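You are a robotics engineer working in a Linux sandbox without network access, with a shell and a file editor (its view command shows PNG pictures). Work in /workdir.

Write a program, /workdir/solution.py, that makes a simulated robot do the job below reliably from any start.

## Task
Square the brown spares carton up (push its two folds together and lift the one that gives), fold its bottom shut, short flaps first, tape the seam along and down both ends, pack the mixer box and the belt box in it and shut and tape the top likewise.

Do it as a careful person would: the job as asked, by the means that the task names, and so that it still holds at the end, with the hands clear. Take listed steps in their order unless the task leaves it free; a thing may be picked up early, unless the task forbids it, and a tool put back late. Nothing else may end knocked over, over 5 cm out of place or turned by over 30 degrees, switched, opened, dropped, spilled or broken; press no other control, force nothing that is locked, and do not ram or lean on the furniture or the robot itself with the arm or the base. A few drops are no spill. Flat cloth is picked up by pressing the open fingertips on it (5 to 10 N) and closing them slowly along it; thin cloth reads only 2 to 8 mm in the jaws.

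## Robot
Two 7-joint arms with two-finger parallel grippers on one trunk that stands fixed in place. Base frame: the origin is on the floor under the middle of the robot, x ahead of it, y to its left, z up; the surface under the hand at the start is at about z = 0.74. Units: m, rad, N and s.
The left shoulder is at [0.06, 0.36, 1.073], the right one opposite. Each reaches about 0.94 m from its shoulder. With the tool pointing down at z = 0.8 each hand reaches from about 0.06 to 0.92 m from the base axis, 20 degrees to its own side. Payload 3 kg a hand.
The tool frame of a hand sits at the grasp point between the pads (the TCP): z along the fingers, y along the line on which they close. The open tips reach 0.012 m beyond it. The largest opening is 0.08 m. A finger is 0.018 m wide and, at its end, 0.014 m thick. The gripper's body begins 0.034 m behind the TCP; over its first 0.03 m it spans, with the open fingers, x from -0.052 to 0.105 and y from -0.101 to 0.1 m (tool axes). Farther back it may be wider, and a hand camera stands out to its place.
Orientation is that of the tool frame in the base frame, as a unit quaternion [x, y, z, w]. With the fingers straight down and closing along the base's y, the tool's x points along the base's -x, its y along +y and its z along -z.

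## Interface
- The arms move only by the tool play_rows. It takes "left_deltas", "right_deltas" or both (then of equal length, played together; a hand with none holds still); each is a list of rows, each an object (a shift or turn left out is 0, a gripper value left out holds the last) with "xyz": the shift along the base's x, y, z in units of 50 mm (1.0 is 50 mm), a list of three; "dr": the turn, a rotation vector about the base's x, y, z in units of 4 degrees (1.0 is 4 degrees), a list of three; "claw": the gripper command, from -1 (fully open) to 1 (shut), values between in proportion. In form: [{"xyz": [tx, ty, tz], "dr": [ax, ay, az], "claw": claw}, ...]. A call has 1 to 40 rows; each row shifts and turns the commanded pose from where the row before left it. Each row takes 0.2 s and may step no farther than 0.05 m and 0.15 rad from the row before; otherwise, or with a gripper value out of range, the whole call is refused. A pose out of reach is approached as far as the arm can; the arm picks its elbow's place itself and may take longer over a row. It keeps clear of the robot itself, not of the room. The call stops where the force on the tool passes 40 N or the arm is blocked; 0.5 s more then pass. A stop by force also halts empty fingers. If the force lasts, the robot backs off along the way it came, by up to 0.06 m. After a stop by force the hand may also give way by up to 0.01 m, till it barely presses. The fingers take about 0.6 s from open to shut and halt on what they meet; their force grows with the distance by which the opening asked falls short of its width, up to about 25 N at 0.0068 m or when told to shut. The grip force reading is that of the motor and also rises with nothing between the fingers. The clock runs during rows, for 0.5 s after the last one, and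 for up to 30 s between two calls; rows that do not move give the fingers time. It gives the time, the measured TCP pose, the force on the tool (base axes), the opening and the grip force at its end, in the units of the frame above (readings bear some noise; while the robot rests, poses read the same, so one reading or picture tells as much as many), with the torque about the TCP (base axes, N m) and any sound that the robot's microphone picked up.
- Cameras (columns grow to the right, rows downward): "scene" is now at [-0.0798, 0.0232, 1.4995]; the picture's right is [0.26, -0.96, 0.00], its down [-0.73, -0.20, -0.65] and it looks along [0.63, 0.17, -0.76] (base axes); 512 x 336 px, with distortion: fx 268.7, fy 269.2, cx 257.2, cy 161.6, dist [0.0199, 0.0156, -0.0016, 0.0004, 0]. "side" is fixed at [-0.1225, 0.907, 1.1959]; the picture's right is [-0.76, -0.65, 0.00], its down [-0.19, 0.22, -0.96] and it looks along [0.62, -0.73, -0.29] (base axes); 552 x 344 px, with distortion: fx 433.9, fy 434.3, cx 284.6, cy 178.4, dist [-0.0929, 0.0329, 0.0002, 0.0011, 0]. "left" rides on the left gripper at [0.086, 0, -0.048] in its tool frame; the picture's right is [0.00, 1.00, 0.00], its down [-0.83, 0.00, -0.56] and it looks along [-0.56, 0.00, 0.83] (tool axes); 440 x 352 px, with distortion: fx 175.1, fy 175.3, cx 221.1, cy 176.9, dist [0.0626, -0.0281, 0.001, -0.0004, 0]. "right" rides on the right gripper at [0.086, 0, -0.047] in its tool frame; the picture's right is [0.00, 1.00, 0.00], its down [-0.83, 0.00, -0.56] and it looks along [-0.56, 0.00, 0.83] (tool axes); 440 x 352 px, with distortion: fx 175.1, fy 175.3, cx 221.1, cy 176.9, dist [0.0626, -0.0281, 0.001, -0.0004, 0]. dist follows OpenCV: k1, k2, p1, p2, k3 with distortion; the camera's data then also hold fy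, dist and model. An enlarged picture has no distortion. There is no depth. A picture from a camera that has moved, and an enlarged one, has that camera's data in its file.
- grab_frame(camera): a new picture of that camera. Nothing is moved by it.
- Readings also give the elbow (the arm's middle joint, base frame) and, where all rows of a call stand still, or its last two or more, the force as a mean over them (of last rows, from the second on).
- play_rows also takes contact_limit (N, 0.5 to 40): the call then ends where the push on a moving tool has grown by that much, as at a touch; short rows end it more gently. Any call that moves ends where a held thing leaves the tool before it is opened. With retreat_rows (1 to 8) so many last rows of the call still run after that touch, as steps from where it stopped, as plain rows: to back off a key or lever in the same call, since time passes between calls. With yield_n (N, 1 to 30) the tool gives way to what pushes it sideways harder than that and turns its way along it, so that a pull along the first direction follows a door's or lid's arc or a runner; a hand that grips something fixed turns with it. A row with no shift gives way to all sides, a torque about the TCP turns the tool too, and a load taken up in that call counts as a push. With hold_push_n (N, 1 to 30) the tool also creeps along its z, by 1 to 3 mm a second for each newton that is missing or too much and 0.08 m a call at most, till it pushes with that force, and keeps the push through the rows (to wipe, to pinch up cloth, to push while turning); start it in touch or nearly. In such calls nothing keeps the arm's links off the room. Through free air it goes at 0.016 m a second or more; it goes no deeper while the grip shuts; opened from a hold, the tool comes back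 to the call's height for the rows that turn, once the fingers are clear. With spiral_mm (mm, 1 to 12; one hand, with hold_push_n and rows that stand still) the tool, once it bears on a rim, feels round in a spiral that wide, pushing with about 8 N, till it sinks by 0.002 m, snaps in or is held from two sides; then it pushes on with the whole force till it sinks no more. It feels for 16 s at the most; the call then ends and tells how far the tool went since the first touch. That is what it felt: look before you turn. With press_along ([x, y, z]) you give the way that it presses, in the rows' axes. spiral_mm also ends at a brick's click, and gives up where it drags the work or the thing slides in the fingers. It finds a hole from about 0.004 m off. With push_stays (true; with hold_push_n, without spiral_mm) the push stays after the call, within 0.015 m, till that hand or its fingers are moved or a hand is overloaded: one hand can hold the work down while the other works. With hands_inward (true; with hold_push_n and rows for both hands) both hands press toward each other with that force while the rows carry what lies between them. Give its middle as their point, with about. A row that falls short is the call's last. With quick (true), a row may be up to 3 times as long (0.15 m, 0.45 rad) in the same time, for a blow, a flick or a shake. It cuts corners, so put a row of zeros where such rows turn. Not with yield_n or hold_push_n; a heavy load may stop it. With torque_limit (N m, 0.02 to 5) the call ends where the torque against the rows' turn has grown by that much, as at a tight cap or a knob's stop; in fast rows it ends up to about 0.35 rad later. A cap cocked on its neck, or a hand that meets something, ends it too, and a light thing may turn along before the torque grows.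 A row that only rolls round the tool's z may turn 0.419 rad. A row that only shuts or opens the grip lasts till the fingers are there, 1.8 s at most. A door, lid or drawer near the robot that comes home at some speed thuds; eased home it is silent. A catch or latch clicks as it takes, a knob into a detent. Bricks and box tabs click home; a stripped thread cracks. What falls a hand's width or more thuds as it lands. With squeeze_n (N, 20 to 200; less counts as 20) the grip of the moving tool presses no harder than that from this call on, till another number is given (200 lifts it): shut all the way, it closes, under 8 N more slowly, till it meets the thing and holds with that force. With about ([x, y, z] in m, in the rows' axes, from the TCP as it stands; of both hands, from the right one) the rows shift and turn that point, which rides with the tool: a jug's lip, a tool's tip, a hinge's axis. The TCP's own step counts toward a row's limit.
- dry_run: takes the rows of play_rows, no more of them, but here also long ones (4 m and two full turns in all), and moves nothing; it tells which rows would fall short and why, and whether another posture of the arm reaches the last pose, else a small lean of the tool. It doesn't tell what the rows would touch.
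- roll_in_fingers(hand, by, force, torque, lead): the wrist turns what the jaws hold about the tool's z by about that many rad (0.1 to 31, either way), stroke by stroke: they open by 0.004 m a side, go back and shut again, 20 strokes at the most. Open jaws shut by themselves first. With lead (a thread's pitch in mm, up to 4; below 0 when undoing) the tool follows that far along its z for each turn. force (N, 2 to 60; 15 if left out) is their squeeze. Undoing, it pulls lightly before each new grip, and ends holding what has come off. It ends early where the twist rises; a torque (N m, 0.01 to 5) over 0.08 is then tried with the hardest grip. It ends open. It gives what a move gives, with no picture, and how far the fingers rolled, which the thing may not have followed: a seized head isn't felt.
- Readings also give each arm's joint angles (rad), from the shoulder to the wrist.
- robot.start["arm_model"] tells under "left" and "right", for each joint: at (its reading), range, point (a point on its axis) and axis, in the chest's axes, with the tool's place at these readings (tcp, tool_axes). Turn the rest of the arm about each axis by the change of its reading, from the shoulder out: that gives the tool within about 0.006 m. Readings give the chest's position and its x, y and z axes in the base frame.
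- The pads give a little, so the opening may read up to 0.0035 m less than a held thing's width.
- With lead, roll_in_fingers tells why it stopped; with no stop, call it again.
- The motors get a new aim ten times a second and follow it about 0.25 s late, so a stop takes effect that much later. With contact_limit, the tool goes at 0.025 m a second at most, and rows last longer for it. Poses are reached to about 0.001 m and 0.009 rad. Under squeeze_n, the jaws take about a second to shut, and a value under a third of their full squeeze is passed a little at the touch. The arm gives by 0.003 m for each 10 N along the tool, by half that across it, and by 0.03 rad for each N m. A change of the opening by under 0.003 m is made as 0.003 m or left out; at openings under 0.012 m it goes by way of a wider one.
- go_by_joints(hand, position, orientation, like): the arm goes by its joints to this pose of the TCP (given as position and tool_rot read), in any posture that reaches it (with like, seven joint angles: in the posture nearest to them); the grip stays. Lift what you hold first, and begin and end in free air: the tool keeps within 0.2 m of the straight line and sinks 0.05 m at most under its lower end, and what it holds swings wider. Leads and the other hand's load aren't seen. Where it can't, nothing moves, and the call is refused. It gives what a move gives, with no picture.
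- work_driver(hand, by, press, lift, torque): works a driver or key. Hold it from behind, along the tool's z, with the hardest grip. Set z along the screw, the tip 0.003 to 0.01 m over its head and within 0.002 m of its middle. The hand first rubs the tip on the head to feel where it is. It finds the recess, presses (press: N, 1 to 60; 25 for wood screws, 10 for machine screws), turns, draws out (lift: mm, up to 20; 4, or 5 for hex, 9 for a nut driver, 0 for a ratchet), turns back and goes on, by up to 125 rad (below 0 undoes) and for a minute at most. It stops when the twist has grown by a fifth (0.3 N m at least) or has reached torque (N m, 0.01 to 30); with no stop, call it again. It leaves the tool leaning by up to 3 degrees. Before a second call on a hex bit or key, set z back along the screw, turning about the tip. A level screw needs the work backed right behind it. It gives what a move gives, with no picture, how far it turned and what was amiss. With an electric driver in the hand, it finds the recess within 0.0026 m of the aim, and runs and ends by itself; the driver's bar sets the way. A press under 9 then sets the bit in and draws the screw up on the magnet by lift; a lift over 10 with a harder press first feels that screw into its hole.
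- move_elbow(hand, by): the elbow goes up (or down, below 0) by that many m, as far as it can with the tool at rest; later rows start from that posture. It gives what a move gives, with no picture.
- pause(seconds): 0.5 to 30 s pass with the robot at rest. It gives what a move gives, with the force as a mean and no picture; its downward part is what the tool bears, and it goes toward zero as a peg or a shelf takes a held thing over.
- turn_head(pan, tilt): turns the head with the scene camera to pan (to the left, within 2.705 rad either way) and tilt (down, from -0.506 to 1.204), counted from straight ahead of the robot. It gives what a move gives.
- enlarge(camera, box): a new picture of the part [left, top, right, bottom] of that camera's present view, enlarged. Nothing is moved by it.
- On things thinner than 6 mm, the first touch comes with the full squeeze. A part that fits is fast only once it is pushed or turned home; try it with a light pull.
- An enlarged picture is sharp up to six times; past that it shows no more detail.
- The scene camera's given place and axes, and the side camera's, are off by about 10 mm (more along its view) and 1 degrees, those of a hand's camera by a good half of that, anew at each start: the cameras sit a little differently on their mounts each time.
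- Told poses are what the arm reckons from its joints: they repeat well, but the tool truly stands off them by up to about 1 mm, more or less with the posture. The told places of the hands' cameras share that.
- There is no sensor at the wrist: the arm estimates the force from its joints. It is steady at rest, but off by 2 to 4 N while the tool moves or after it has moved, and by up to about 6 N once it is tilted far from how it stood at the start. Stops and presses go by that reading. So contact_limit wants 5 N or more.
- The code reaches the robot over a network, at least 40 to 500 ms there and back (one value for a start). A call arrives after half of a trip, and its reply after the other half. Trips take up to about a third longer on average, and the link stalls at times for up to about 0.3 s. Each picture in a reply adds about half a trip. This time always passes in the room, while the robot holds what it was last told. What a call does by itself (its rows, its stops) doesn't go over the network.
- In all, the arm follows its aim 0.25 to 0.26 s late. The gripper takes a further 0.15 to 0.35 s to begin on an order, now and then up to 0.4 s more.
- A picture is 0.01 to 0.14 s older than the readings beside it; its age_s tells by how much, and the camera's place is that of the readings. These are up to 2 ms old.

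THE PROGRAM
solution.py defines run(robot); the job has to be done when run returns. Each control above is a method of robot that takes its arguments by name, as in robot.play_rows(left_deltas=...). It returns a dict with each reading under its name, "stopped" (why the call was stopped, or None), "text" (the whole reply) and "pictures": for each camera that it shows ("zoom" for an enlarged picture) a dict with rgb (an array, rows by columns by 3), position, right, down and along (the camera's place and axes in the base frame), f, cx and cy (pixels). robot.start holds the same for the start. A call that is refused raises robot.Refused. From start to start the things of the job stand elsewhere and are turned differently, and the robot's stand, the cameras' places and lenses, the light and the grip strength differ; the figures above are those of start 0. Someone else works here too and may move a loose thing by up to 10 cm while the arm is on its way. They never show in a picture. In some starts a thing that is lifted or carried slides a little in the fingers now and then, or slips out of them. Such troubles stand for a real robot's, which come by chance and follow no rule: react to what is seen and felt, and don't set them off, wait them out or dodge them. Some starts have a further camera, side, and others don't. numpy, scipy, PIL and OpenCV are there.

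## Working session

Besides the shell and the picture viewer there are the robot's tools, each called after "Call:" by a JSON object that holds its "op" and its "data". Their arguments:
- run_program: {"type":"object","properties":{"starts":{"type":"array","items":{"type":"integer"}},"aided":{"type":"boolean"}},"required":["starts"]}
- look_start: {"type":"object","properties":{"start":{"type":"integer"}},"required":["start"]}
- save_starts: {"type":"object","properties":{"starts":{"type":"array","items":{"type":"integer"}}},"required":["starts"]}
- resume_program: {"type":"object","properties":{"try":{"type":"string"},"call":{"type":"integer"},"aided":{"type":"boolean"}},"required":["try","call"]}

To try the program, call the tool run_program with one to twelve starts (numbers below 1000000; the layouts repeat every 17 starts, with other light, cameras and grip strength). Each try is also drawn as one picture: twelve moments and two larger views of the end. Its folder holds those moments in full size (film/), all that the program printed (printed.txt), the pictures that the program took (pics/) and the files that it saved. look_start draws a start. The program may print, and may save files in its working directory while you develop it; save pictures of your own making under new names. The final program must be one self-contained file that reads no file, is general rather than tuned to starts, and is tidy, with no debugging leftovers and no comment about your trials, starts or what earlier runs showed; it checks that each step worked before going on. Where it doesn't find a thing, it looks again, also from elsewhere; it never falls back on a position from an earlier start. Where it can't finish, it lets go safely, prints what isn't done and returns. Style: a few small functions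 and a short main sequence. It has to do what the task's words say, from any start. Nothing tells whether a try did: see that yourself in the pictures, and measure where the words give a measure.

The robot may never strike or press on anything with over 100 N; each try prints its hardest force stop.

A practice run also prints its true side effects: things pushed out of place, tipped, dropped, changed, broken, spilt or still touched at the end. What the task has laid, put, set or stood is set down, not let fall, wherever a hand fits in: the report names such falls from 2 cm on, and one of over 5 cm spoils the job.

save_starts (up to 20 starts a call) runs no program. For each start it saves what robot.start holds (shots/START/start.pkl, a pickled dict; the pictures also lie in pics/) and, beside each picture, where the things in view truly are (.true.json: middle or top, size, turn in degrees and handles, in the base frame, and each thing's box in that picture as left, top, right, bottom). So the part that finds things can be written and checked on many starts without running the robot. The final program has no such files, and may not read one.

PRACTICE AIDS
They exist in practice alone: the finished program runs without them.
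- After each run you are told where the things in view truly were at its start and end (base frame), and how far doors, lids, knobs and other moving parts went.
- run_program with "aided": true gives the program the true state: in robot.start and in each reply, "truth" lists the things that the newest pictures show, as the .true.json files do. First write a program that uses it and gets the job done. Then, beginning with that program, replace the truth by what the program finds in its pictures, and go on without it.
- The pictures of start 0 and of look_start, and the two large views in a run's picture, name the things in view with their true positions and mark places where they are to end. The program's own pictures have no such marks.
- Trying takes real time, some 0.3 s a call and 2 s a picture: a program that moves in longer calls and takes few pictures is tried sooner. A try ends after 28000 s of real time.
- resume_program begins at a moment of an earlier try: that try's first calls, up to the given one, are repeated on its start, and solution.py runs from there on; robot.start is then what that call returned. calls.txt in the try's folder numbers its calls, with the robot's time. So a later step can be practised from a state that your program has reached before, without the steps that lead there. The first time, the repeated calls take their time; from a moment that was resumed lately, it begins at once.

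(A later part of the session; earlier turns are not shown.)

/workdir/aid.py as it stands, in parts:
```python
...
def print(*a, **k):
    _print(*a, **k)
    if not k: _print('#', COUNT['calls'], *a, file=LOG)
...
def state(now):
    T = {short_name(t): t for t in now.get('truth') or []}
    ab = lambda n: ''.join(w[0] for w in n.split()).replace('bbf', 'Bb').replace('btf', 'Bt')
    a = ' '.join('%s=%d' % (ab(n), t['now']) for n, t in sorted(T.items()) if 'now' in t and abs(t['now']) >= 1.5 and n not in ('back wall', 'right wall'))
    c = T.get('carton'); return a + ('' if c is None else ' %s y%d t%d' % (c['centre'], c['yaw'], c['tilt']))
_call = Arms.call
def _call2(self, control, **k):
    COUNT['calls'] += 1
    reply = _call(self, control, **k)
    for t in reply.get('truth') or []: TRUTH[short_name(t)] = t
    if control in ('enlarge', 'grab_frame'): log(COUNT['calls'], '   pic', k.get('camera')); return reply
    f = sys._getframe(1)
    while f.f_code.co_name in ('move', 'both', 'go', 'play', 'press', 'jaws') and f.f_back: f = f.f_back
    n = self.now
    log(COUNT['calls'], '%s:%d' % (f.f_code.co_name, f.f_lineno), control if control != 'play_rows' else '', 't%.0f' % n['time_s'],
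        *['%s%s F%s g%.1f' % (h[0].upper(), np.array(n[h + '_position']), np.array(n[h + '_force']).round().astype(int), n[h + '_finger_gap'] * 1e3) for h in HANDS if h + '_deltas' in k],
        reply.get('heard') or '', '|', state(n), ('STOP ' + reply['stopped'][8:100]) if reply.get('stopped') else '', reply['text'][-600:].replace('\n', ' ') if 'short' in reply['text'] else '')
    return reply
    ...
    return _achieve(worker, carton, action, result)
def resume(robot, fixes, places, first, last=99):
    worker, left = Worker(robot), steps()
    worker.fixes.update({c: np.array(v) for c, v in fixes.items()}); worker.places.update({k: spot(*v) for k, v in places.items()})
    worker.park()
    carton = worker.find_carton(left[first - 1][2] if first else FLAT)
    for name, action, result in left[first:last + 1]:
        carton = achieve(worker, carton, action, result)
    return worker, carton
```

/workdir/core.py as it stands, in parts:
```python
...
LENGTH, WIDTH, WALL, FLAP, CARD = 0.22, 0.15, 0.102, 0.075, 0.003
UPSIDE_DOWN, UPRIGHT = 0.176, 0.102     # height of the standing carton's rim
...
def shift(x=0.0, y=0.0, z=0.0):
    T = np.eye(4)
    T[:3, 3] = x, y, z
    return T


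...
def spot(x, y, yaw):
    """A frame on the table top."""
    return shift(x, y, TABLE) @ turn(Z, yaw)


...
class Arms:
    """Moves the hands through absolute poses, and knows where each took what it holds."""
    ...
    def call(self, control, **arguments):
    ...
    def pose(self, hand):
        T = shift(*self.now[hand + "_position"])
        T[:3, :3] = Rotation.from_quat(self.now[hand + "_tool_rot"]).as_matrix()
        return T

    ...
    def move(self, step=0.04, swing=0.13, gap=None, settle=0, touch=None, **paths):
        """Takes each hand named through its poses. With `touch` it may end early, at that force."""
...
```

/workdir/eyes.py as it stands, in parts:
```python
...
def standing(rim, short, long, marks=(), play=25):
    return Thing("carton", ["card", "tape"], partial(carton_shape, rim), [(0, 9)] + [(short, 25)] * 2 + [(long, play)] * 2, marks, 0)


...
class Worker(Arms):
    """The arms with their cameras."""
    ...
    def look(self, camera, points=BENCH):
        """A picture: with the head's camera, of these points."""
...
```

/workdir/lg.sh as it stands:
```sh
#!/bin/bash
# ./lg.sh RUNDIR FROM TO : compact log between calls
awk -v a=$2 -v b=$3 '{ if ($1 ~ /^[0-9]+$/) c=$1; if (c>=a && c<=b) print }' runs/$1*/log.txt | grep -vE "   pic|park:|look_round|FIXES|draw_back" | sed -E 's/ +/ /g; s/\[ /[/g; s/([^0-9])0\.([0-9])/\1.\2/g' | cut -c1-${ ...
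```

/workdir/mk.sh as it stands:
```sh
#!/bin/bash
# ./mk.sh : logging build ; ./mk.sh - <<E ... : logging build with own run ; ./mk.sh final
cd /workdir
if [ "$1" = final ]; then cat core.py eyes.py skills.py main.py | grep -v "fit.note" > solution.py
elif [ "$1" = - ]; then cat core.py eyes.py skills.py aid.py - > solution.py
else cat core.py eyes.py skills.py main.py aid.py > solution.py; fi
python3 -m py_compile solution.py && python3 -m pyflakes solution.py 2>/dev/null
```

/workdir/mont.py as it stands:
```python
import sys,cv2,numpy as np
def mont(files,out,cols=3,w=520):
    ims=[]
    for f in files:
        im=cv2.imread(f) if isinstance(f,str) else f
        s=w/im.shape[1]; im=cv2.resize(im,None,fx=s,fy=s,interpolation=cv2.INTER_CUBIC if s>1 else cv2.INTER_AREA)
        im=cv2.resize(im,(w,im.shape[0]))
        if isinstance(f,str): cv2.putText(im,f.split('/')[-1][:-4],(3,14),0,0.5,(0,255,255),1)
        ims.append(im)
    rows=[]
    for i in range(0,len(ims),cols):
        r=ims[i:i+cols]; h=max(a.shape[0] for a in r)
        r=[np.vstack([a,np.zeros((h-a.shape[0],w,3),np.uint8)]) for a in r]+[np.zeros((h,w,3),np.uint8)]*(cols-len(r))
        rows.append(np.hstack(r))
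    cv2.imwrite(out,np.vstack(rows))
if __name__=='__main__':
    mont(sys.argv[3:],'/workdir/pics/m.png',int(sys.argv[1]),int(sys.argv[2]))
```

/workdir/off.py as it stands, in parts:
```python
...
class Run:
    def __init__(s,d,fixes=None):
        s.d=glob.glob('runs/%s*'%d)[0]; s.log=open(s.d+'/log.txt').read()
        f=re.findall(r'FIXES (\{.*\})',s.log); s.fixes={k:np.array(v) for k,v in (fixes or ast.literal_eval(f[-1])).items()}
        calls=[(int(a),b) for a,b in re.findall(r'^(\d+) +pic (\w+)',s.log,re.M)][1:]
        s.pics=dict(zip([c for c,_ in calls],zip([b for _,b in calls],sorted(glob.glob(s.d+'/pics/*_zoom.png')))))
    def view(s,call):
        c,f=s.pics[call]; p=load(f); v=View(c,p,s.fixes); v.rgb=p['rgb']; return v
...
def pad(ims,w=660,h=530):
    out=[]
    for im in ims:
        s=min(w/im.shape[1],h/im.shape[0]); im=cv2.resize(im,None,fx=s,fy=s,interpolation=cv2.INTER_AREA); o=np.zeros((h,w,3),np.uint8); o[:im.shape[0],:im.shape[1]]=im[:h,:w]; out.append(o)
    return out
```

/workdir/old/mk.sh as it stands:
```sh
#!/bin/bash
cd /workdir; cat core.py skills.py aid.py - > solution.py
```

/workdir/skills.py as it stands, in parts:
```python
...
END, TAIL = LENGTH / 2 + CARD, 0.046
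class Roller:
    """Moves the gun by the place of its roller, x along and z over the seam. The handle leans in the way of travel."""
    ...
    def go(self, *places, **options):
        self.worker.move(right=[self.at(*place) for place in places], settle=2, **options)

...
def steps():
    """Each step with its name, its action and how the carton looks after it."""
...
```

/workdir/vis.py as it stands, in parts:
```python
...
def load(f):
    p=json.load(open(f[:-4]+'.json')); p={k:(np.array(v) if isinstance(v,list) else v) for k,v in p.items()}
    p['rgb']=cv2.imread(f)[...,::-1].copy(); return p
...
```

```bash
cd /workdir; ./lg.sh 050_start1 128 175; grep -E "^1(6[3-9]|7[0-3]) +pic" runs/050_start1/log.txt
```

```text
 fit carton slr OK [.54 -.11] 19.9 [3 88 88 55 57] (421, .86, .009, 47467) err(-1.1 .0 -.1) 
 fit carton slr OK [.54 -.11] 19.8 [3 88 88 49 51] (400, .85, .014, 47080) err(-1.5 .1 -.2) 
===== tape_seam after call 128 PLACES {'carton': [.555, -.11, -10.0]}
 fit tape gun s OK [.531 -.471] 10.7 [] (203, 1.0, .001, 9342) err(1.0 -1.0 .7) 
131 pick:500 t320 R[.575 -.463 .841] F[1 -1 -1] g79.9 | Bb=52 fbf=53 lbf=89 lw=87 rbf=90 [.564, -.183, .866] y20 t90 
 fit tape gun r OK [.53 -.471] 11.0 [] (225, .91, .021, 10549) err(.2 -1.1 1.0) 
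133 pick:502 t325 R[.574 -.463 .768] F[0 0 0] g79.9 | Bb=52 fbf=53 lbf=89 lw=87 rbf=90 [.564, -.183, .866] y20 t90 
134 grip:154 t327 R[.574 -.463 .768] F[0 0 0] g21.8 | Bb=52 fbf=53 lbf=89 lw=87 rbf=90 [.564, -.183, .866] y20 t90 
135 tape_seam:777 t328 R[.575 -.463 .798] F[1 -1 -5] g21.8 | Bb=52 fbf=53 lbf=89 lw=87 rbf=90 [.564, -.183, .866] y20 t90 
136 tape_seam:778 t331 R[.574 -.463 1.107] F[0 0 -4] g21.8 | Bb=52 fbf=53 lbf=89 lw=87 rbf=90 [.564, -.183, .866] y20 t90 
137 tape_seam:781 t336 R[.704 -.052 1.209] F[2 1 -5] g21.8 | Bb=52 fbf=53 lbf=89 lw=87 rbf=90 [.564, -.183, .866] y20 t90 
 fit carton s OK [.542 -.112] 20.5 [2 88 88 49 53] (270, .93, .004, 31008) err(.3 -1.9 .5) 
139 tape_seam:783 t338 R[.705 -.052 1.129] F[2 0 -4] g21.8 | Bb=52 fbf=53 lbf=89 lw=87 rbf=90 [.564, -.183, .866] y20 t90 
140 tape_seam:784 t342 L[.481 -.132 .987] F[1 1 2] g64.5 | Bb=52 fbf=53 lbf=89 lw=87 rbf=90 [.564, -.183, .866] y20 t90 
141 tape_seam:785 t345 L[.482 -.133 .931] F[-1 1 15] g63.8 | Bb=90 fbf=90 lbf=90 lw=87 rbf=90 [.565, -.184, .866] y20 t90 
142 tape_seam:786 t347 R[.717 -.047 1.06 ] F[2 0 -4] g21.8 | Bb=90 fbf=90 ftf=1 lbf=90 lw=87 rbf=90 [.565, -.184, .866] y20 t90 
143 bear:753 t350 R[.699 -.055 1.062] F[9 2 -4] g21.8 rip | Bb=90 fbf=90 ftf=1 lbf=90 lw=87 rbf=90 [.564, -.184, .867] y20 t90 
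144 tape_seam:788 t354 R[.699 -.054 1.109] F[5 1 -3] g22.0 rip, rip, rip | Bb=90 fbf=90 ftf=1 lbf=90 lw=87 rbf=90 [.565, -.184, .866] y20 t90 
145 tape_seam:789 t358 R[.677 -.062 1.116] F[4 0 4] g21.8 | Bb=90 fbf=90 ftf=1 lbf=90 lw=87 rbf=90 [.565, -.184, .866] y20 t90 
146 bear:753 t359 R[.676 -.062 1.116] F[4 1 6] g21.8 | Bb=90 fbf=90 lbf=90 lw=87 rbf=90 [.565, -.184, .866] y20 t90 
147 tape_seam:791 t361 R[.656 -.069 1.116] F[4 0 7] g21.8 rip | Bb=90 fbf=90 lbf=90 lw=87 rbf=90 [.565, -.184, .866] y20 t90 
148 tape_seam:792 t366 L[.535 -.041 .944] F[-2 2 0] g64.5 | Bb=90 fbf=90 lbf=90 lw=87 rbf=90 [.564, -.183, .866] y20 t90 
149 tape_seam:793 t368 L[.536 -.042 .933] F[-3 2 17] g64.7 | Bb=90 fbf=90 ftf=1 lbf=90 lw=87 rbf=90 [.565, -.184, .866] y20 t90 
150 tape_seam:794 t376 R[.476 -.135 1.119] F[4 1 10] g21.8 rip, rip, rip, rip, rip | Bb=90 fbf=90 ftf=2 lbf=90 lw=87 rbf=90 [.565, -.184, .866] y20 t90 
151 tape_seam:795 t385 R[.365 -.175 1.101] F[2 1 -3] g21.8 | Bb=90 fbf=90 ftf=2 lbf=90 lw=87 rbf=90 [.565, -.185, .866] y20 t90 
152 tape_seam:795 t392 R[.303 -.198 1.055] F[1 0 -4] g21.8 rip | Bb=90 fbf=90 ftf=2 lbf=90 lw=87 rbf=90 [.565, -.184, .866] y20 t90 
153 bear:753 t393 R[.308 -.196 1.051] F[-4 -2 -4] g22.1 | Bb=90 fbf=90 ftf=1 lbf=90 lw=87 rbf=90 [.567, -.184, .866] y21 t90 
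154 bear:753 t395 R[.309 -.195 1.051] F[-4 -2 -4] g22.1 | Bb=90 fbf=90 ftf=1 lbf=90 lw=87 rbf=90 [.567, -.184, .866] y21 t90 
155 tape_seam:797 t398 R[.31 -.195 1.018] F[-5 -2 -3] g22.3 rip, rip | Bb=90 fbf=90 lbf=90 lw=87 rbf=90 [.567, -.184, .866] y21 t90 
156 cut:767 t400 R[.326 -.19 1.029] F[-4 -3 -5] g22.3 | Bb=90 fbf=90 lbf=90 lw=87 rbf=90 [.567, -.184, .866] y21 t90 
157 cut:767 t402 R[.333 -.187 1.036] F[-5 -3 -6] g22.3 snap | Bb=90 fbf=90 lbf=90 lw=87 rbf=90 [.568, -.184, .866] y21 t90 
158 cut:770 t405 R[.301 -.199 1.033] F[4 1 -4] g21.8 | Bb=90 fbf=90 lbf=90 lw=87 rbf=90 [.568, -.184, .866] y21 t90 
159 tape_seam:799 t408 R[.529 -.117 1.206] F[1 0 -4] g21.8 | Bb=90 fbf=90 lbf=90 lw=87 rbf=90 [.568, -.184, .866] y21 t90 
160 tape_seam:800 t412 L[.5 .239 1.091] F[1 -1 2] g64.5 | Bb=90 fbf=90 lbf=90 lw=87 rbf=90 [.567, -.183, .866] y21 t90 
161 put_back:169 t418 R[.576 -.464 .795] F[1 0 -4] g21.8 | Bb=90 fbf=90 lbf=90 lw=87 rbf=90 [.567, -.183, .866] y21 t90 
162 set_down:161 t420 R[.576 -.464 .768] F[0 1 -3] g21.8 | Bb=90 fbf=90 lbf=90 lw=87 rbf=90 [.567, -.183, .866] y21 t90 STOP in row 1 (right hand): the force on the tool changed by as much as was aske
163 set_down:164 t422 R[.576 -.464 .769] F[1 1 -1] g75.5 | Bb=90 fbf=90 lbf=90 lw=87 rbf=90 [.567, -.183, .866] y21 t90 
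 fit carton slr OK [.542 -.111] 20.7 [2 90 90 83 86] (426, .81, .007, 48455) err(-.9 -.3 -.3) [.61, 1.0, .15]
 fit carton slr OK [.542 -.111] 20.7 [2 88 88 82 50] (421, .82, .015, 47685) err(-.8 -.4 -.3) 
 fit tape gun s OK [.638 -.144] 10.2 [] (33, 1.0, .001, -1510) err(166.8 301.9 -.8) 
175 pick:500 t450 R[.688 -.133 .88 ] F[-1 0 0] g79.9 | Bb=90 fbf=90 lbf=90 lw=87 rbf=90 [.568, -.183, .866] y21 t90 STOP in row 14 (right hand): the force on the tool passed its limit at 44 N (the rea
# 175 Trouble: stopped in row 14 (right hand): the force on the tool passed its limit at 44 N (the readings are from after the stop); the commanded pose is now the measured one
 fit carton slr OK [.541 -.061] -9.6 [0 88 88 54 54] (495, .91, .006, 44642) err(-.6 -1.6 .4) 
 fit carton slr NO [.541 -.06 ] -9.3 [0 88 88 1 1] (365, .85, .094, 35629) err(-.7 -.7 .7) 
===== shunt after call 133 PLACES {'carton': [.555, -.0589, -10.0]}
134 shunt:646 t316 L[.56 .054 1.042] F[2 1 0] g79.9 R[.521 -.175 1.043] F[0 -1 0] g79.9 | Bb=53 fbf=53 lbf=90 lw=89 rbf=90 [.529, -.135, .866] y-10 t90 
 fit carton s OK [.541 -.062] -10.0 [0 88 88 53 53] (305, .98, .003, 30006) err(-.4 -2.3 -.0) 
136 shunt:648 t318 L[.56 .054 .902] F[1 2 2] g79.9 R[.522 -.175 .903] F[1 0 1] g79.9 | Bb=53 fbf=53 lbf=90 lw=89 rbf=90 [.529, -.135, .866] y-10 t90 
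137 shunt:649 t320 L[.558 .03 .902] F[2 9 0] g79.9 R[.526 -.151 .902] F[-1 -8 -1] g79.9 | Bb=53 fbf=53 lbf=90 lw=89 rbf=90 [.529, -.136, .866] y-10 t90 
138 shunt:650 t324 L[.51 .027 .901] F[-2 8 1] g79.9 R[.573 -.145 .902] F[2 -8 0] g79.9 | Bb=53 fbf=53 lbf=90 lw=87 rbf=89 [.572, -.13, .867] y20 t90 
139 shunt:651 t326 L[.503 .046 .902] F[1 2 0] g79.9 R[.579 -.163 .902] F[-1 0 1] g79.9 | Bb=53 fbf=53 lbf=90 lw=87 rbf=89 [.572, -.129, .866] y20 t90 
140 shunt:652 t327 L[.501 .051 1.021] F[0 3 2] g79.9 R[.581 -.169 1.023] F[1 0 0] g79.9 | Bb=53 fbf=53 lbf=90 lw=87 rbf=89 [.572, -.129, .866] y20 t90 
 fit carton slr OK [.548 -.056] 19.7 [3 88 88 56 52] (490, .86, .008, 48865) err(-.7 -.2 -.3) 
 fit carton slr OK [.548 -.057] 19.4 [3 88 88 53 47] (442, .84, .012, 48218) err(-.7 -.3 -.6) 
===== tape_seam after call 149 PLACES {'carton': [.555, -.0589, -10.0]}
 fit tape gun s OK [.442 -.318] 10.6 [] (250, .95, .0, 14263) err(-1.7 .6 .6) 
152 pick:500 t348 R[.486 -.309 .841] F[1 0 1] g79.9 | Bb=53 fbf=53 lbf=90 lw=87 [.572, -.129, .866] y20 t90 
 fit tape gun r OK [.443 -.319] 10.9 [] (234, .89, .011, 10126) err(-.7 -.4 .9) 
154 pick:502 t353 R[.488 -.31 .768] F[0 0 0] g79.9 | Bb=53 fbf=53 lbf=90 lw=87 [.572, -.129, .866] y20 t90 
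155 grip:154 t354 R[.488 -.31 .768] F[1 0 1] g21.8 | Bb=53 fbf=53 lbf=90 lw=87 [.572, -.129, .866] y20 t90 
156 tape_seam:777 t356 R[.487 -.31 .799] F[0 2 -4] g21.8 | Bb=53 fbf=53 lbf=90 lw=87 [.572, -.129, .866] y20 t90 
157 tape_seam:778 t358 R[.488 -.31 1.106] F[0 0 -5] g21.8 | Bb=53 fbf=53 lbf=90 lw=87 [.572, -.129, .866] y20 t90 
158 tape_seam:781 t363 R[.713 .003 1.21 ] F[0 0 -4] g21.8 | Bb=53 fbf=53 lbf=90 lw=87 [.572, -.129, .866] y20 t90 
 fit carton s OK [.548 -.057] 19.4 [2 88 88 53 53] (292, .94, .006, 32317) err(-.6 -.8 -.6) 
160 tape_seam:783 t365 R[.713 .003 1.129] F[-1 0 -4] g21.8 | Bb=53 fbf=53 lbf=90 lw=87 rbf=89 [.572, -.129, .866] y20 t90 
161 tape_seam:784 t369 L[.489 -.079 .988] F[2 2 0] g64.9 | Bb=53 fbf=53 lbf=90 lw=87 rbf=89 [.572, -.129, .866] y20 t90 
162 tape_seam:785 t371 L[.489 -.079 .932] F[2 2 15] g63.9 | Bb=90 fbf=90 lbf=90 lw=87 rbf=90 [.572, -.129, .866] y20 t90 
163 tape_seam:786 t373 R[.725 .007 1.06 ] F[0 0 -4] g21.8 | Bb=90 fbf=90 lbf=90 lw=87 rbf=90 [.572, -.129, .866] y20 t90 
164 bear:753 t376 R[.707 0. 1.063] F[5 2 -3] g22.1 | Bb=90 fbf=90 lbf=90 lw=87 rbf=90 [.571, -.129, .867] y20 t90 
165 tape_seam:788 t380 R[.706 0. 1.108] F[2 0 -1] g22.1 | Bb=90 fbf=90 lbf=90 lw=87 rbf=90 [.572, -.129, .866] y20 t90 
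166 tape_seam:789 t383 R[.684 -.007 1.116] F[2 1 6] g21.8 | Bb=90 fbf=90 lbf=90 lw=87 rbf=90 [.572, -.129, .866] y20 t90 
167 bear:753 t384 R[.683 -.008 1.117] F[1 1 9] g21.8 | Bb=90 fbf=90 lbf=90 lw=87 rbf=90 [.572, -.129, .866] y20 t90 
168 tape_seam:791 t386 R[.664 -.015 1.116] F[1 0 7] g21.8 | Bb=90 fbf=90 lbf=90 lw=87 rbf=90 [.572, -.129, .866] y20 t90 
169 tape_seam:792 t390 L[.544 .013 .944] F[0 0 0] g64.9 | Bb=90 fbf=90 lbf=90 lw=87 rbf=90 [.572, -.129, .866] y20 t90 
170 tape_seam:793 t392 L[.544 .013 .933] F[-2 2 17] g64.9 | Bb=90 fbf=90 lbf=90 lw=87 rbf=90 [.572, -.13, .866] y20 t90 
171 tape_seam:794 t400 R[.48 -.081 1.115] F[-4 0 -1] g22.1 | Bb=90 fbf=53 ftf=1 lbf=90 lw=87 rbf=90 [.572, -.13, .866] y20 t90 
172 tape_seam:795 t409 R[.372 -.121 1.103] F[0 0 -4] g22.1 | Bb=89 fbf=53 ftf=1 lbf=90 lw=87 rbf=90 [.572, -.13, .866] y20 t90 
173 tape_seam:795 t416 R[.309 -.144 1.056] F[-1 0 -3] g22.1 | Bb=89 fbf=53 ftf=1 lbf=90 lw=87 rbf=90 [.572, -.13, .866] y20 t90 
174 bear:753 t417 R[.316 -.141 1.053] F[-3 0 -5] g22.1 | Bb=89 fbf=53 lbf=90 lw=91 rbf=90 [.583, -.126, .866] y20 t90 
175 bear:753 t419 R[.32 -.139 1.052] F[-4 -1 -4] g22.4 | Bb=89 fbf=53 lbf=90 lw=92 rbf=90 [.584, -.126, .866] y20 t90 
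166    pic scene
167    pic scene
169    pic left
170    pic right
173    pic scene
```

```bash
cd /workdir; cat > t.py <<'E'
exec(open('off.py').read())
R=Run('050_start1')
print(R.d)
ims=[R.view(c).rgb[...,::-1] for c in (167,169,170)]
R2=Run('050_start17')
print([ (c,v[0]) for c,v in R2.pics.items() if 145<c<200])
ims+=[R2.view(c).rgb[...,::-1] for c in (153,159,198)]
ims=pad(ims,660,500)
cv2.imwrite('pics/m.png',np.vstack([np.hstack(ims[:3]),np.hstack(ims[3:])]))
E
sed -i "s#glob.glob('runs/%s\*'%d)\[0\]#sorted(glob.glob('runs/%s*'%d))[0]#" off.py; python3 t.py
```

```text
runs/050_start1
[(146, 'left'), (147, 'right'), (150, 'scene'), (151, 'scene'), (153, 'right'), (159, 'scene'), (188, 'scene'), (189, 'scene'), (191, 'left'), (192, 'right'), (195, 'scene'), (196, 'scene'), (198, 'right')]
```

View /workdir/pics/m.png

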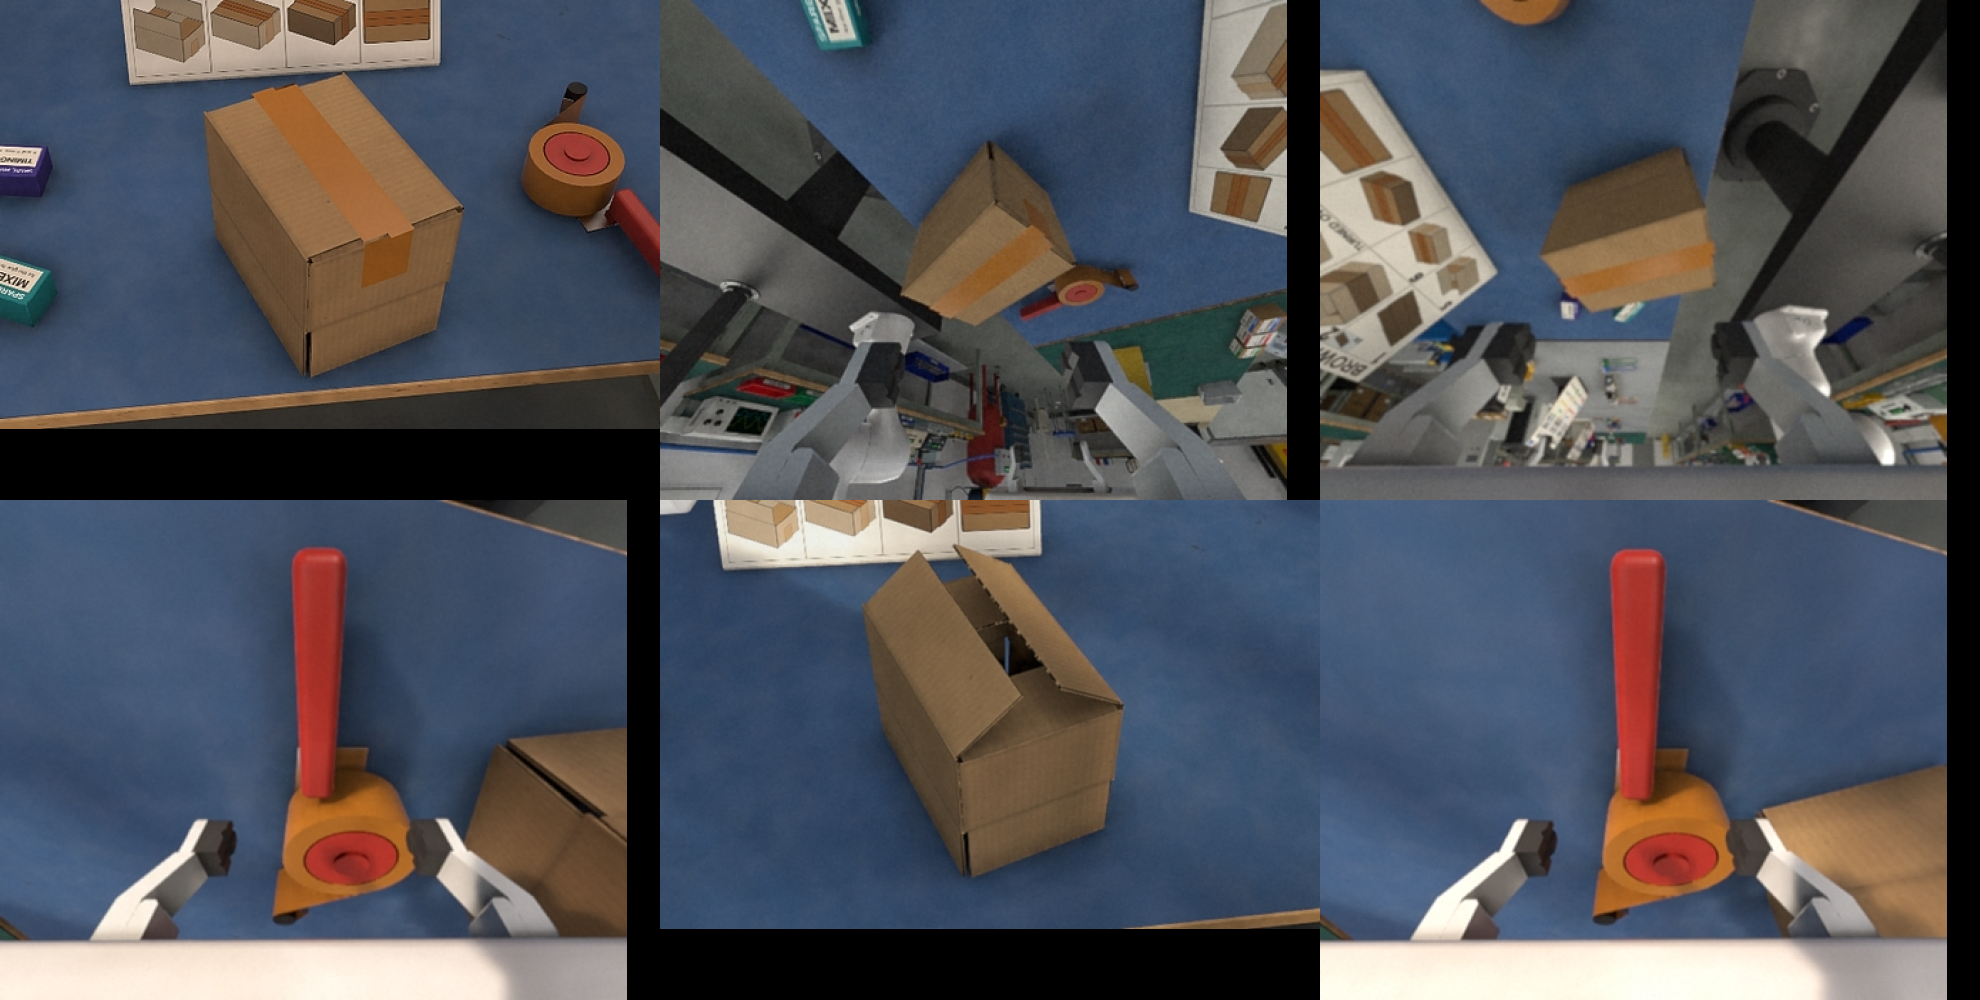

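```bash
cd /workdir; ls runs/050_start17 runs/050_start17/film; sed -n 160,180p runs/050_start17/calls.txt | cut -c1-220; python3 - <<'E'
import json,glob
for s in (0,1):
    f=sorted(glob.glob('shots/%d/pics/*scene*.true.json'%s))[0]
    for t in json.load(open(f)):
        if 'gun' in t['name'] or 'tape' in t['name']: print(s,t)
E
```

```text
runs/050_start17:
calls.txt
film
film.png
log.txt
pics
printed.txt
solution.py

runs/050_start17/film:
00_0s.png
01_19s.png
02_45s.png
03_71s.png
04_100s.png
05_131s.png
06_193s.png
07_248s.png
08_327s.png
09_409s.png
10_516s.png
11_622s.png
160 365.4 s play_rows
161 368.7 s play_rows
162 371.4 s play_rows
163 373.3 s play_rows
164 376.0 s play_rows
165 379.6 s play_rows
166 382.9 s play_rows
167 384.2 s play_rows
168 386.1 s play_rows
169 390.4 s play_rows
170 392.5 s play_rows
171 400.2 s play_rows
172 408.9 s play_rows
173 415.7 s play_rows
174 417.4 s play_rows
175 418.9 s play_rows
176 420.4 s play_rows
177 421.9 s play_rows
178 423.5 s play_rows
179 426.0 s play_rows
180 428.2 s play_rowsTraceback (most recent call last):
  File "<stdin>", line 5, in <module>
TypeError: string indices must be integers, not 'str'
```

```bash
cd /workdir; cat > t.py <<'E'
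exec(open('off.py').read())
R=Run('050_start1'); R2=Run('050_start17')
ims=[R.view(130).rgb[...,::-1], R2.view(151).rgb[...,::-1], R2.view(196).rgb[...,::-1], R.view(169).rgb[150:330,230:450,::-1]]
ims=pad(ims,800,560)
cv2.imwrite('pics/m.png',np.vstack([np.hstack(ims[:2]),np.hstack(ims[2:])]))
E
python3 t.py
```

```text
(no output)
```

View /workdir/pics/m.png

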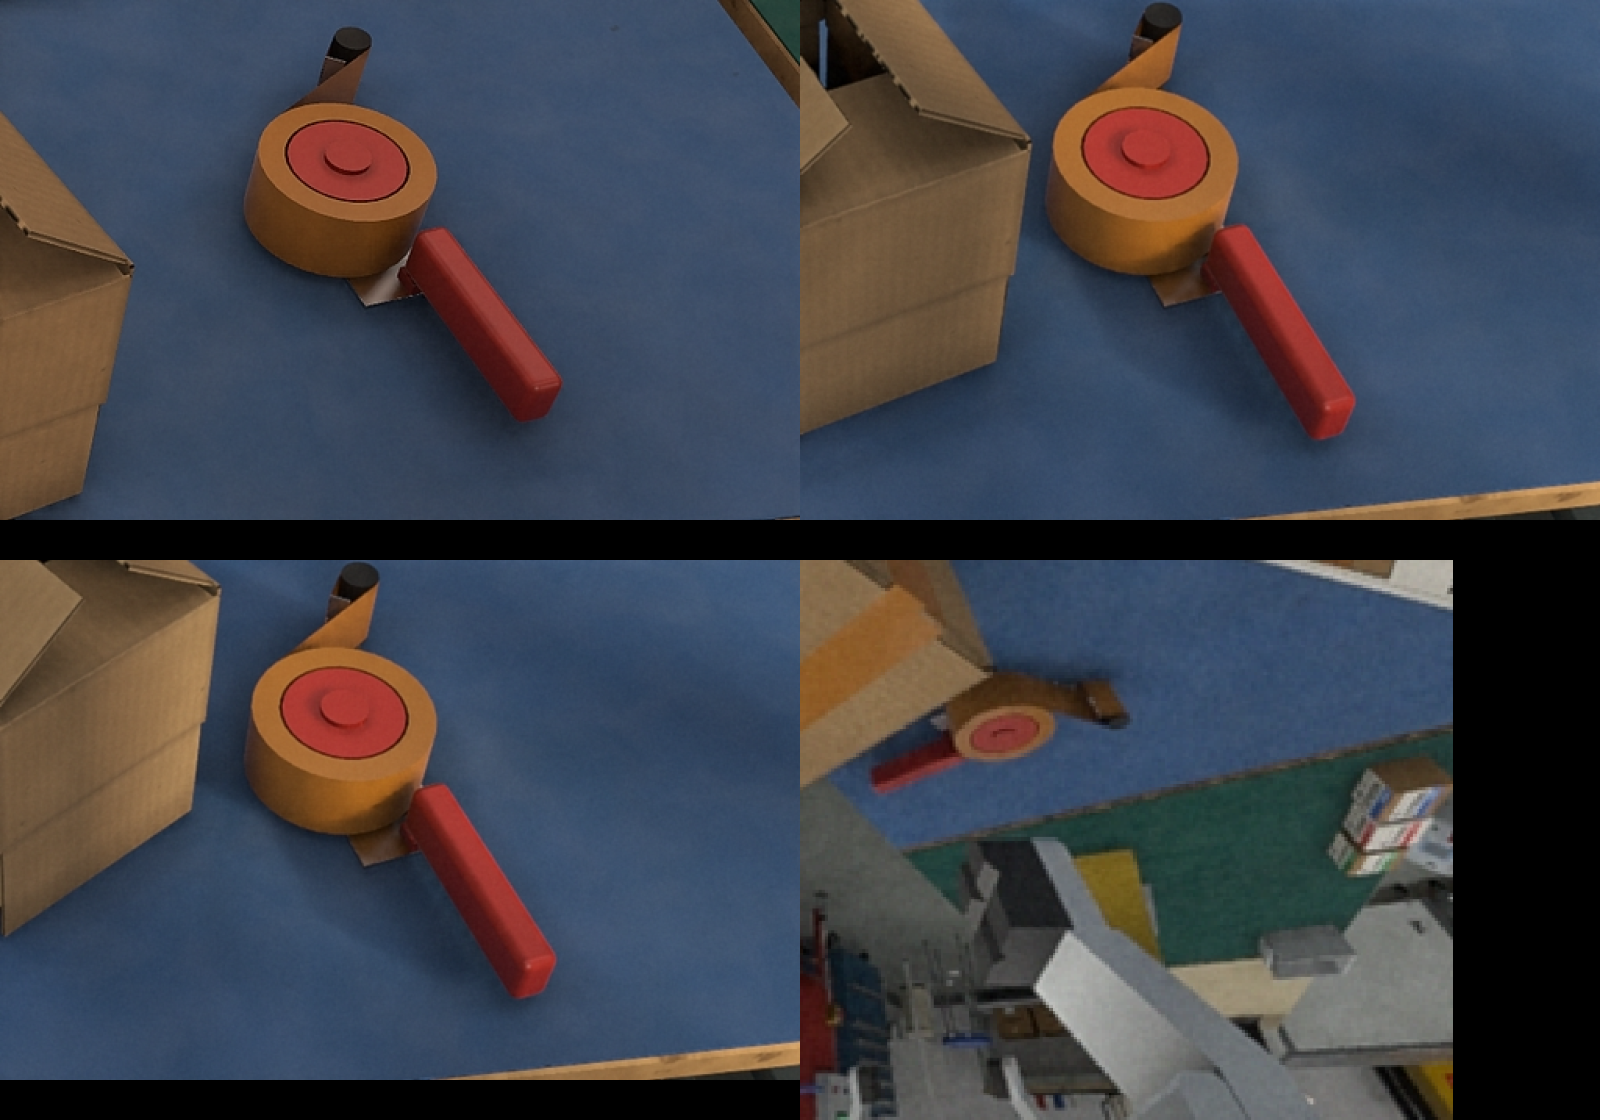

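```bash
cd /workdir; python3 - <<'E'
import json,glob
for s in (0,1):
    f=sorted(glob.glob('shots/%d/pics/*scene*.true.json'%s))[0]
    d=json.load(open(f))
    if s==0: print(d.keys() if isinstance(d,dict) else '')
    for t in (d['things'] if 'things' in d else list(d.values())[0]):
        if isinstance(t,dict) and ('gun' in t['name'] or 'tape' in t['name']): print(s,t)
E
```

```text
dict_keys(['time_s', 'things'])
0 {'name': 'red tape gun', 'centre': [0.54, -0.276, 0.769], 'size': [0.307, 0.125, 0.058], 'yaw': 8.0, 'tilt': 0, 'foot_top_z': [0.74, 0.798], 'handles': [[0.45, -0.306, 0.769]], 'box': [370, 153, 416, 237]}
1 {'name': 'red tape gun', 'centre': [0.619, -0.436, 0.769], 'size': [0.307, 0.125, 0.058], 'yaw': 10.0, 'tilt': 0, 'foot_top_z': [0.74, 0.798], 'handles': [[0.53, -0.47, 0.769]], 'box': [331, 138, 370, 188]}
```

```bash
cd /workdir; grep -nE "rip|snap|thud|click" runs/050_start17/log.txt | grep -v grip | cut -c1-160 | head; grep FIXES runs/050_start17/log.txt | tail -1
./mk.sh - <<'E'
def run(robot):
    w = Worker(robot)
    lid = spot(.5485, -.0565, 19.8) @ shift(z=UPSIDE_DOWN + CARD)
    r = Roller(w, lid)
    r.go((END + 0.024, -TAIL, -5), step=0.02)
    for d in (0.0045, 0.002, 0.0, -0.002):
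        r.go((END + d, -TAIL, -5), step=0.003)
        r.go((END + d, -TAIL + 0.012, -5), step=0.003)
        r.go((END + 0.02, -TAIL + 0.012, -5), (END + 0.02, -TAIL, -5), step=0.003)
        if 'rip' in w.sounds: break
    w.look('scene', standing(UPSIDE_DOWN, 90, 90).corners @ spot(.5485, -.0565, 19.8).T)
    w.look('right')
E
```

```text
      FIXES {'scene': [0.00532, 0.00091, 0.03057, 0.00365, 0.00256, 0.01799], 'left': [-0.00051, 0.0022, 0.00363, 0.00499, 0.01521, 0.00128], 'right': [-0.00285, 0.00143, -0.00794, -0.00486, 0.00702, 0.0035]}
```

Call:
{"op": "resume_program", "data": {"try": "050_start17", "call": 163, "aided": true}}

```text
start 17: the program crashed; ended at 399 s after 10 calls; force stops 0; side effects: sc carton back bottom is still touched; sc carton front bottom is still touched; sc gun is still touched; picture: runs/051_start17/film.png
truly, at the start (base frame, m): brown spares carton middle [0.586, -0.001, 0.742], turned -15.0 degrees; mixer box middle [0.657, 0.243, 0.759], turned -178.0 degrees; brown spares carton inside top [0.575, -0.044, 0.818], turned -15.0 degrees; belt box middle [0.441, 0.292, 0.757], turned 155.0 degrees; red tape gun middle [0.54, -0.276, 0.769], turned 8.0 degrees; brown spares carton left bottom flap middle [0.531, -0.074, 0.748], turned to 0.0 degrees (shut 90.0, open 0.0); brown spares carton front bottom flap middle [0.564, -0.087, 0.742], turned to 0.0 degrees (shut 90.0, open 0.0); brown spares carton left wall middle [0.553, 0.008, 0.748], turned to 2.0 degrees (shut 90.0, open 0.0); brown spares carton back bottom flap middle [0.708, -0.126, 0.751], turned to 0.0 degrees (shut 90.0, open 0.0); brown spares carton back wall middle [0.731, -0.04, 0.751], turned to 178.0 degrees (shut 90.0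, open 0.0); brown spares carton left top flap middle [0.574, 0.09, 0.748], turned to 0.0 degrees (shut 90.0, open 0.0); brown spares carton front top flap middle [0.609, 0.085, 0.742], turned to 0.0 degrees (shut 90.0, open 0.0); brown spares carton back top flap middle [0.754, 0.046, 0.751], turned to 0.0 degrees (shut 90.0, open 0.0)
truly, at the end (base frame, m): brown spares carton middle [0.572, -0.129, 0.866], turned 20.0 degrees; mixer box middle [0.659, 0.397, 0.759], turned 90.0 degrees; brown spares carton inside top [0.545, -0.057, 0.911], turned 20.0 degrees; belt box middle [0.44, 0.397, 0.757], turned 90.0 degrees; brown spares carton left bottom flap middle [0.48, -0.083, 0.913], turned to 90.2 degrees (shut 90.0, open 0.0); brown spares carton front bottom flap middle [0.558, -0.093, 0.917], turned to 90.3 degrees (shut 90.0, open 0.0); red tape gun middle [0.732, 0.015, 1.01], turned 155.0 degrees; brown spares carton back bottom flap middle [0.538, -0.019, 0.917], turned to 90.3 degrees (shut 90.0, open 0.0); brown spares carton left wall middle [0.443, -0.094, 0.866], turned to 87.4 degrees (shut 90.0, open 0.0); brown spares carton back wall middle [0.525, 0.017, 0.866], turned to 92.6 degrees (shut 90.0, open 0.0); brown spares carton left top flap middle [0.443, -0.094, 0.781], turned to -0.0 degrees (shut 90.0, open 0.0); brown spares carton front top flap middle [0.571, -0.129, 0.778], turned to 0.9 degrees (shut 90.0, open 0.0); brown spares carton back top flap middle [0.525, 0.017, 0.778], turned to 0.4 degrees (shut 90.0, open 0.0); brown spares carton right wall middle [0.653, -0.018, 0.866], turned to 87.4 degrees (shut 90.0, open 0.0); leaflet middle [1.021, 0.044, 0.873], turned -92.0 degrees
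truly, parts that move: brown spares carton left bottom flap turns from 90 (shut) to 0 (open) degrees: 0 at the start, 0 to 152 on the way, 90.2 at the end; brown spares carton front bottom flap turns from 90 (shut) to 0 (open) degrees: 0 at the start, 0 to 90.3 on the way, 90.3 at the end; brown spares carton left wall turns from 90 (shut) to 0 (open) degrees: 2 at the start, 2 to 135 on the way, 87.4 at the end; brown spares carton back bottom flap turns from 90 (shut) to 0 (open) degrees: 0 at the start, -2.1 to 90.3 on the way, 90.3 at the end; brown spares carton back wall turns from 90 (shut) to 0 (open) degrees: 178 at the start, 45 to 178 on the way, 92.6 at the end; brown spares carton left top flap turns from 90 (shut) to 0 (open) degrees: 0 at the start, 0 to 0 on the way, -0 at the end; brown spares carton front top flap turns from 90 (shut) to 0 (open) degrees: 0 at the start, 0 to 1.1 on the way, 0.9 at the end; brown spares carton back top flap turns from 90 (shut) to 0 (open) degrees: 0 at the start, -0.1 to 0.5 on the way, 0.4 at the end
Traceback (most recent call last):
  File "solution.py", line 933, in run
    w.look('scene', standing(UPSIDE_DOWN, 90, 90).corners @ spot(.5485, -.0565, 19.8).T)
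    ~~~~~~^^^^^^^^^^^^^^^^^^^^^^^^^^^^^^^^^^^^^^^^^^^^^^^^^^^^^^^^^^^^^^^^^^^^^^^^^^^^^^
  File "solution.py", line 410, in look
    high, wide = self.robot.start["pictures"][camera]["rgb"].shape[:2]
                 ~~~~~~~~~~~~~~~~~~~~~~~~~~~~^^^^^^^^
KeyError: 'scene'
```

```bash
cd /workdir; ./lg.sh 051_start17 0 20
```

```text
1 run:927 t375 R[.725 .007 1.06 ] F[-1 0 -3] g21.8 | Bb=90 fbf=90 lbf=90 lw=87 [.572, -.129, .866] y20 t90 
2 run:929 t377 R[.708 .001 1.06 ] F[4 2 -4] g22.1 | Bb=90 fbf=90 lbf=90 lw=87 [.572, -.129, .867] y20 t90 
3 run:930 t379 R[.709 .001 1.072] F[2 1 -4] g22.1 | Bb=90 fbf=90 lbf=90 lw=87 [.571, -.129, .867] y20 t90 
4 run:931 t383 R[.722 .006 1.06 ] F[-1 1 -4] g21.8 | Bb=90 fbf=90 lbf=90 lw=87 [.572, -.129, .866] y20 t90 
5 run:929 t385 R[.706 0. 1.06 ] F[4 3 -4] g22.1 | Bb=90 fbf=90 lbf=90 lw=87 [.571, -.129, .867] y20 t90 
6 run:930 t387 R[.706 0. 1.072] F[3 1 -5] g22.1 | Bb=90 fbf=90 lbf=90 lw=87 [.571, -.129, .867] y20 t90 
7 run:931 t390 R[.721 .006 1.059] F[-1 0 -3] g21.8 | Bb=90 fbf=90 lbf=90 lw=87 [.572, -.129, .866] y20 t90 
8 run:929 t393 R[.704 -.001 1.061] F[4 1 -4] g22.4 | Bb=90 fbf=90 lbf=90 lw=87 [.571, -.129, .867] y20 t90 
9 run:930 t395 R[.705 -.001 1.072] F[2 1 -6] g22.4 rip | Bb=90 fbf=90 lbf=90 lw=87 [.571, -.129, .867] y20 t90 
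10 run:931 t398 R[.721 .006 1.06 ] F[-1 0 -4] g21.8 | Bb=90 fbf=90 lbf=90 lw=87 [.572, -.129, .866] y20 t90 
```

```bash
cd /workdir
python3 - <<'E'
s=open('aid.py').read()
s=s.replace("reply.get('heard') or '', '|', state(n),","reply.get('heard') or '', '|', in_hand(self), state(n),")
s=s.replace("_call = Arms.call","""def in_hand(w):
    g = [t for t in w.now.get('truth') or [] if t['name'] == 'red tape gun']
    if not g or not 0.019 < w.now['right_finger_gap'] < 0.03: return ''
    c, h = (np.linalg.solve(w.pose('right'), [*p, 1])[:3] * 1e3 for p in (g[0]['centre'], g[0]['handles'][0]))
    d = c - h
    return 'GUN h%s sag%.1f tw%.1f' % (h.round().astype(int), np.degrees(np.arctan2(d[2], -d[0])), np.degrees(np.arctan2(-d[1], -d[0])) - 10.9)
_call = Arms.call""")
s=s.replace("def resume(robot","""def sizes(robot):
    robot.start['pictures'] = {c: {'rgb': np.zeros(s)} for c, s in dict(scene=(336, 512), left=(352, 440), right=(352, 440)).items()}
def resume(robot""").replace("    worker, left = Worker(robot), steps()\n    worker.fixes","    sizes(robot); worker, left = Worker(robot), steps()\n    worker.fixes")
open('aid.py','w').write(s)
E
python3 - <<'E'
import pickle
for s in (0,1,2,3,9):
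    d=pickle.load(open('/workdir/shots/%d/start.pkl'%s,'rb')); print({k:v['rgb'].shape for k,v in d['pictures'].items()})
E
./mk.sh - <<'E'
def run(robot):
    sizes(robot); w = Worker(robot)
    w.call('grab_frame', camera='right')
    w.call('pause', seconds=0.5)
    T = w.aim['right']
    w.move(right=[shift(z=0.03) @ T], step=0.01)
    w.call('grab_frame', camera='right')
    for k in range(3): w.call('pause', seconds=2)
    w.call('grab_frame', camera='right')
    w.move(right=[shift(z=0.3) @ T])
    w.call('pause', seconds=2)
    w.call('grab_frame', camera='right')
    print(w.now['right_finger_force'])
E
```

```text
{'scene': (336, 512, 3), 'right': (352, 440, 3), 'left': (352, 440, 3), 'side': (344, 552, 3)}
{'scene': (336, 512, 3), 'right': (352, 440, 3), 'left': (352, 440, 3), 'side': (344, 552, 3)}
{'scene': (336, 512, 3), 'right': (352, 440, 3), 'left': (352, 440, 3), 'side': (344, 552, 3)}
{'scene': (336, 512, 3), 'right': (352, 440, 3), 'left': (352, 440, 3), 'side': (344, 552, 3)}
{'scene': (336, 512, 3), 'right': (352, 440, 3), 'left': (352, 440, 3), 'side': (344, 552, 3)}
```

Call:
{"op": "resume_program", "data": {"try": "050_start17", "call": 155, "aided": true}}

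```text
start 17: the program ran to its end; ended at 371 s after 11 calls; force stops 0; side effects: sc gun is still touched; picture: runs/052_start17/film.png
truly, at the start (base frame, m): brown spares carton middle [0.586, -0.001, 0.742], turned -15.0 degrees; mixer box middle [0.657, 0.243, 0.759], turned -178.0 degrees; brown spares carton inside top [0.575, -0.044, 0.818], turned -15.0 degrees; belt box middle [0.441, 0.292, 0.757], turned 155.0 degrees; red tape gun middle [0.54, -0.276, 0.769], turned 8.0 degrees; brown spares carton left bottom flap middle [0.531, -0.074, 0.748], turned to 0.0 degrees (shut 90.0, open 0.0); brown spares carton front bottom flap middle [0.564, -0.087, 0.742], turned to 0.0 degrees (shut 90.0, open 0.0); brown spares carton left wall middle [0.553, 0.008, 0.748], turned to 2.0 degrees (shut 90.0, open 0.0); brown spares carton back bottom flap middle [0.708, -0.126, 0.751], turned to 0.0 degrees (shut 90.0, open 0.0); brown spares carton back wall middle [0.731, -0.04, 0.751], turned to 178.0 degrees (shut 90.0, open 0.0); brown spares carton left top flap middle [0.574, 0.09, 0.748], turned to 0.0 degrees (shut 90.0, open 0.0); brown spares carton front top flap middle [0.609, 0.085, 0.742], turned to 0.0 degrees (shut 90.0, open 0.0); brown spares carton back top flap middle [0.754, 0.046, 0.751], turned to 0.0 degrees (shut 90.0, open 0.0)
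truly, at the end (base frame, m): brown spares carton middle [0.572, -0.129, 0.866], turned 20.0 degrees; mixer box middle [0.659, 0.397, 0.759], turned 90.0 degrees; brown spares carton inside top [0.546, -0.057, 0.911], turned 20.0 degrees; belt box middle [0.44, 0.397, 0.757], turned 90.0 degrees; red tape gun middle [0.531, -0.284, 1.065], turned 11.0 degrees; brown spares carton front bottom flap middle [0.561, -0.101, 0.94], turned to 53.0 degrees (shut 90.0, open 0.0); brown spares carton left bottom flap middle [0.48, -0.083, 0.913], turned to 90.2 degrees (shut 90.0, open 0.0); brown spares carton back bottom flap middle [0.536, -0.011, 0.94], turned to 53.0 degrees (shut 90.0, open 0.0); brown spares carton left wall middle [0.444, -0.094, 0.866], turned to 87.4 degrees (shut 90.0, open 0.0); brown spares carton back wall middle [0.525, 0.017, 0.866], turned to 92.6 degrees (shut 90.0, open 0.0); brown spares carton right bottom flap middle [0.617, -0.029, 0.914], turned to 89.5 degrees (shut 90.0, open 0.0); brown spares carton front top flap middle [0.572, -0.129, 0.778], turned to 1.0 degrees (shut 90.0, open 0.0); brown spares carton left top flap middle [0.444, -0.094, 0.782], turned to -0.0 degrees (shut 90.0, open 0.0); brown spares carton right wall middle [0.654, -0.018, 0.866], turned to 87.4 degrees (shut 90.0, open 0.0); brown spares carton back top flap middle [0.525, 0.017, 0.778], turned to 0.2 degrees (shut 90.0, open 0.0)
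truly, parts that move: brown spares carton left bottom flap turns from 90 (shut) to 0 (open) degrees: 0 at the start, 0 to 152 on the way, 90.2 at the end; brown spares carton front bottom flap turns from 90 (shut) to 0 (open) degrees: 0 at the start, 0 to 90.3 on the way, 53 at the end; brown spares carton left wall turns from 90 (shut) to 0 (open) degrees: 2 at the start, 2 to 135 on the way, 87.4 at the end; brown spares carton back bottom flap turns from 90 (shut) to 0 (open) degrees: 0 at the start, -2.1 to 90.3 on the way, 53 at the end; brown spares carton back wall turns from 90 (shut) to 0 (open) degrees: 178 at the start, 45 to 178 on the way, 92.6 at the end; brown spares carton left top flap turns from 90 (shut) to 0 (open) degrees: 0 at the start, 0 to 0 on the way, -0 at the end; brown spares carton front top flap turns from 90 (shut) to 0 (open) degrees: 0 at the start, 0 to 1.1 on the way, 1 at the end; brown spares carton back top flap turns from 90 (shut) to 0 (open) degrees: 0 at the start, -0.1 to 0.4 on the way, 0.2 at the end
28.0
```

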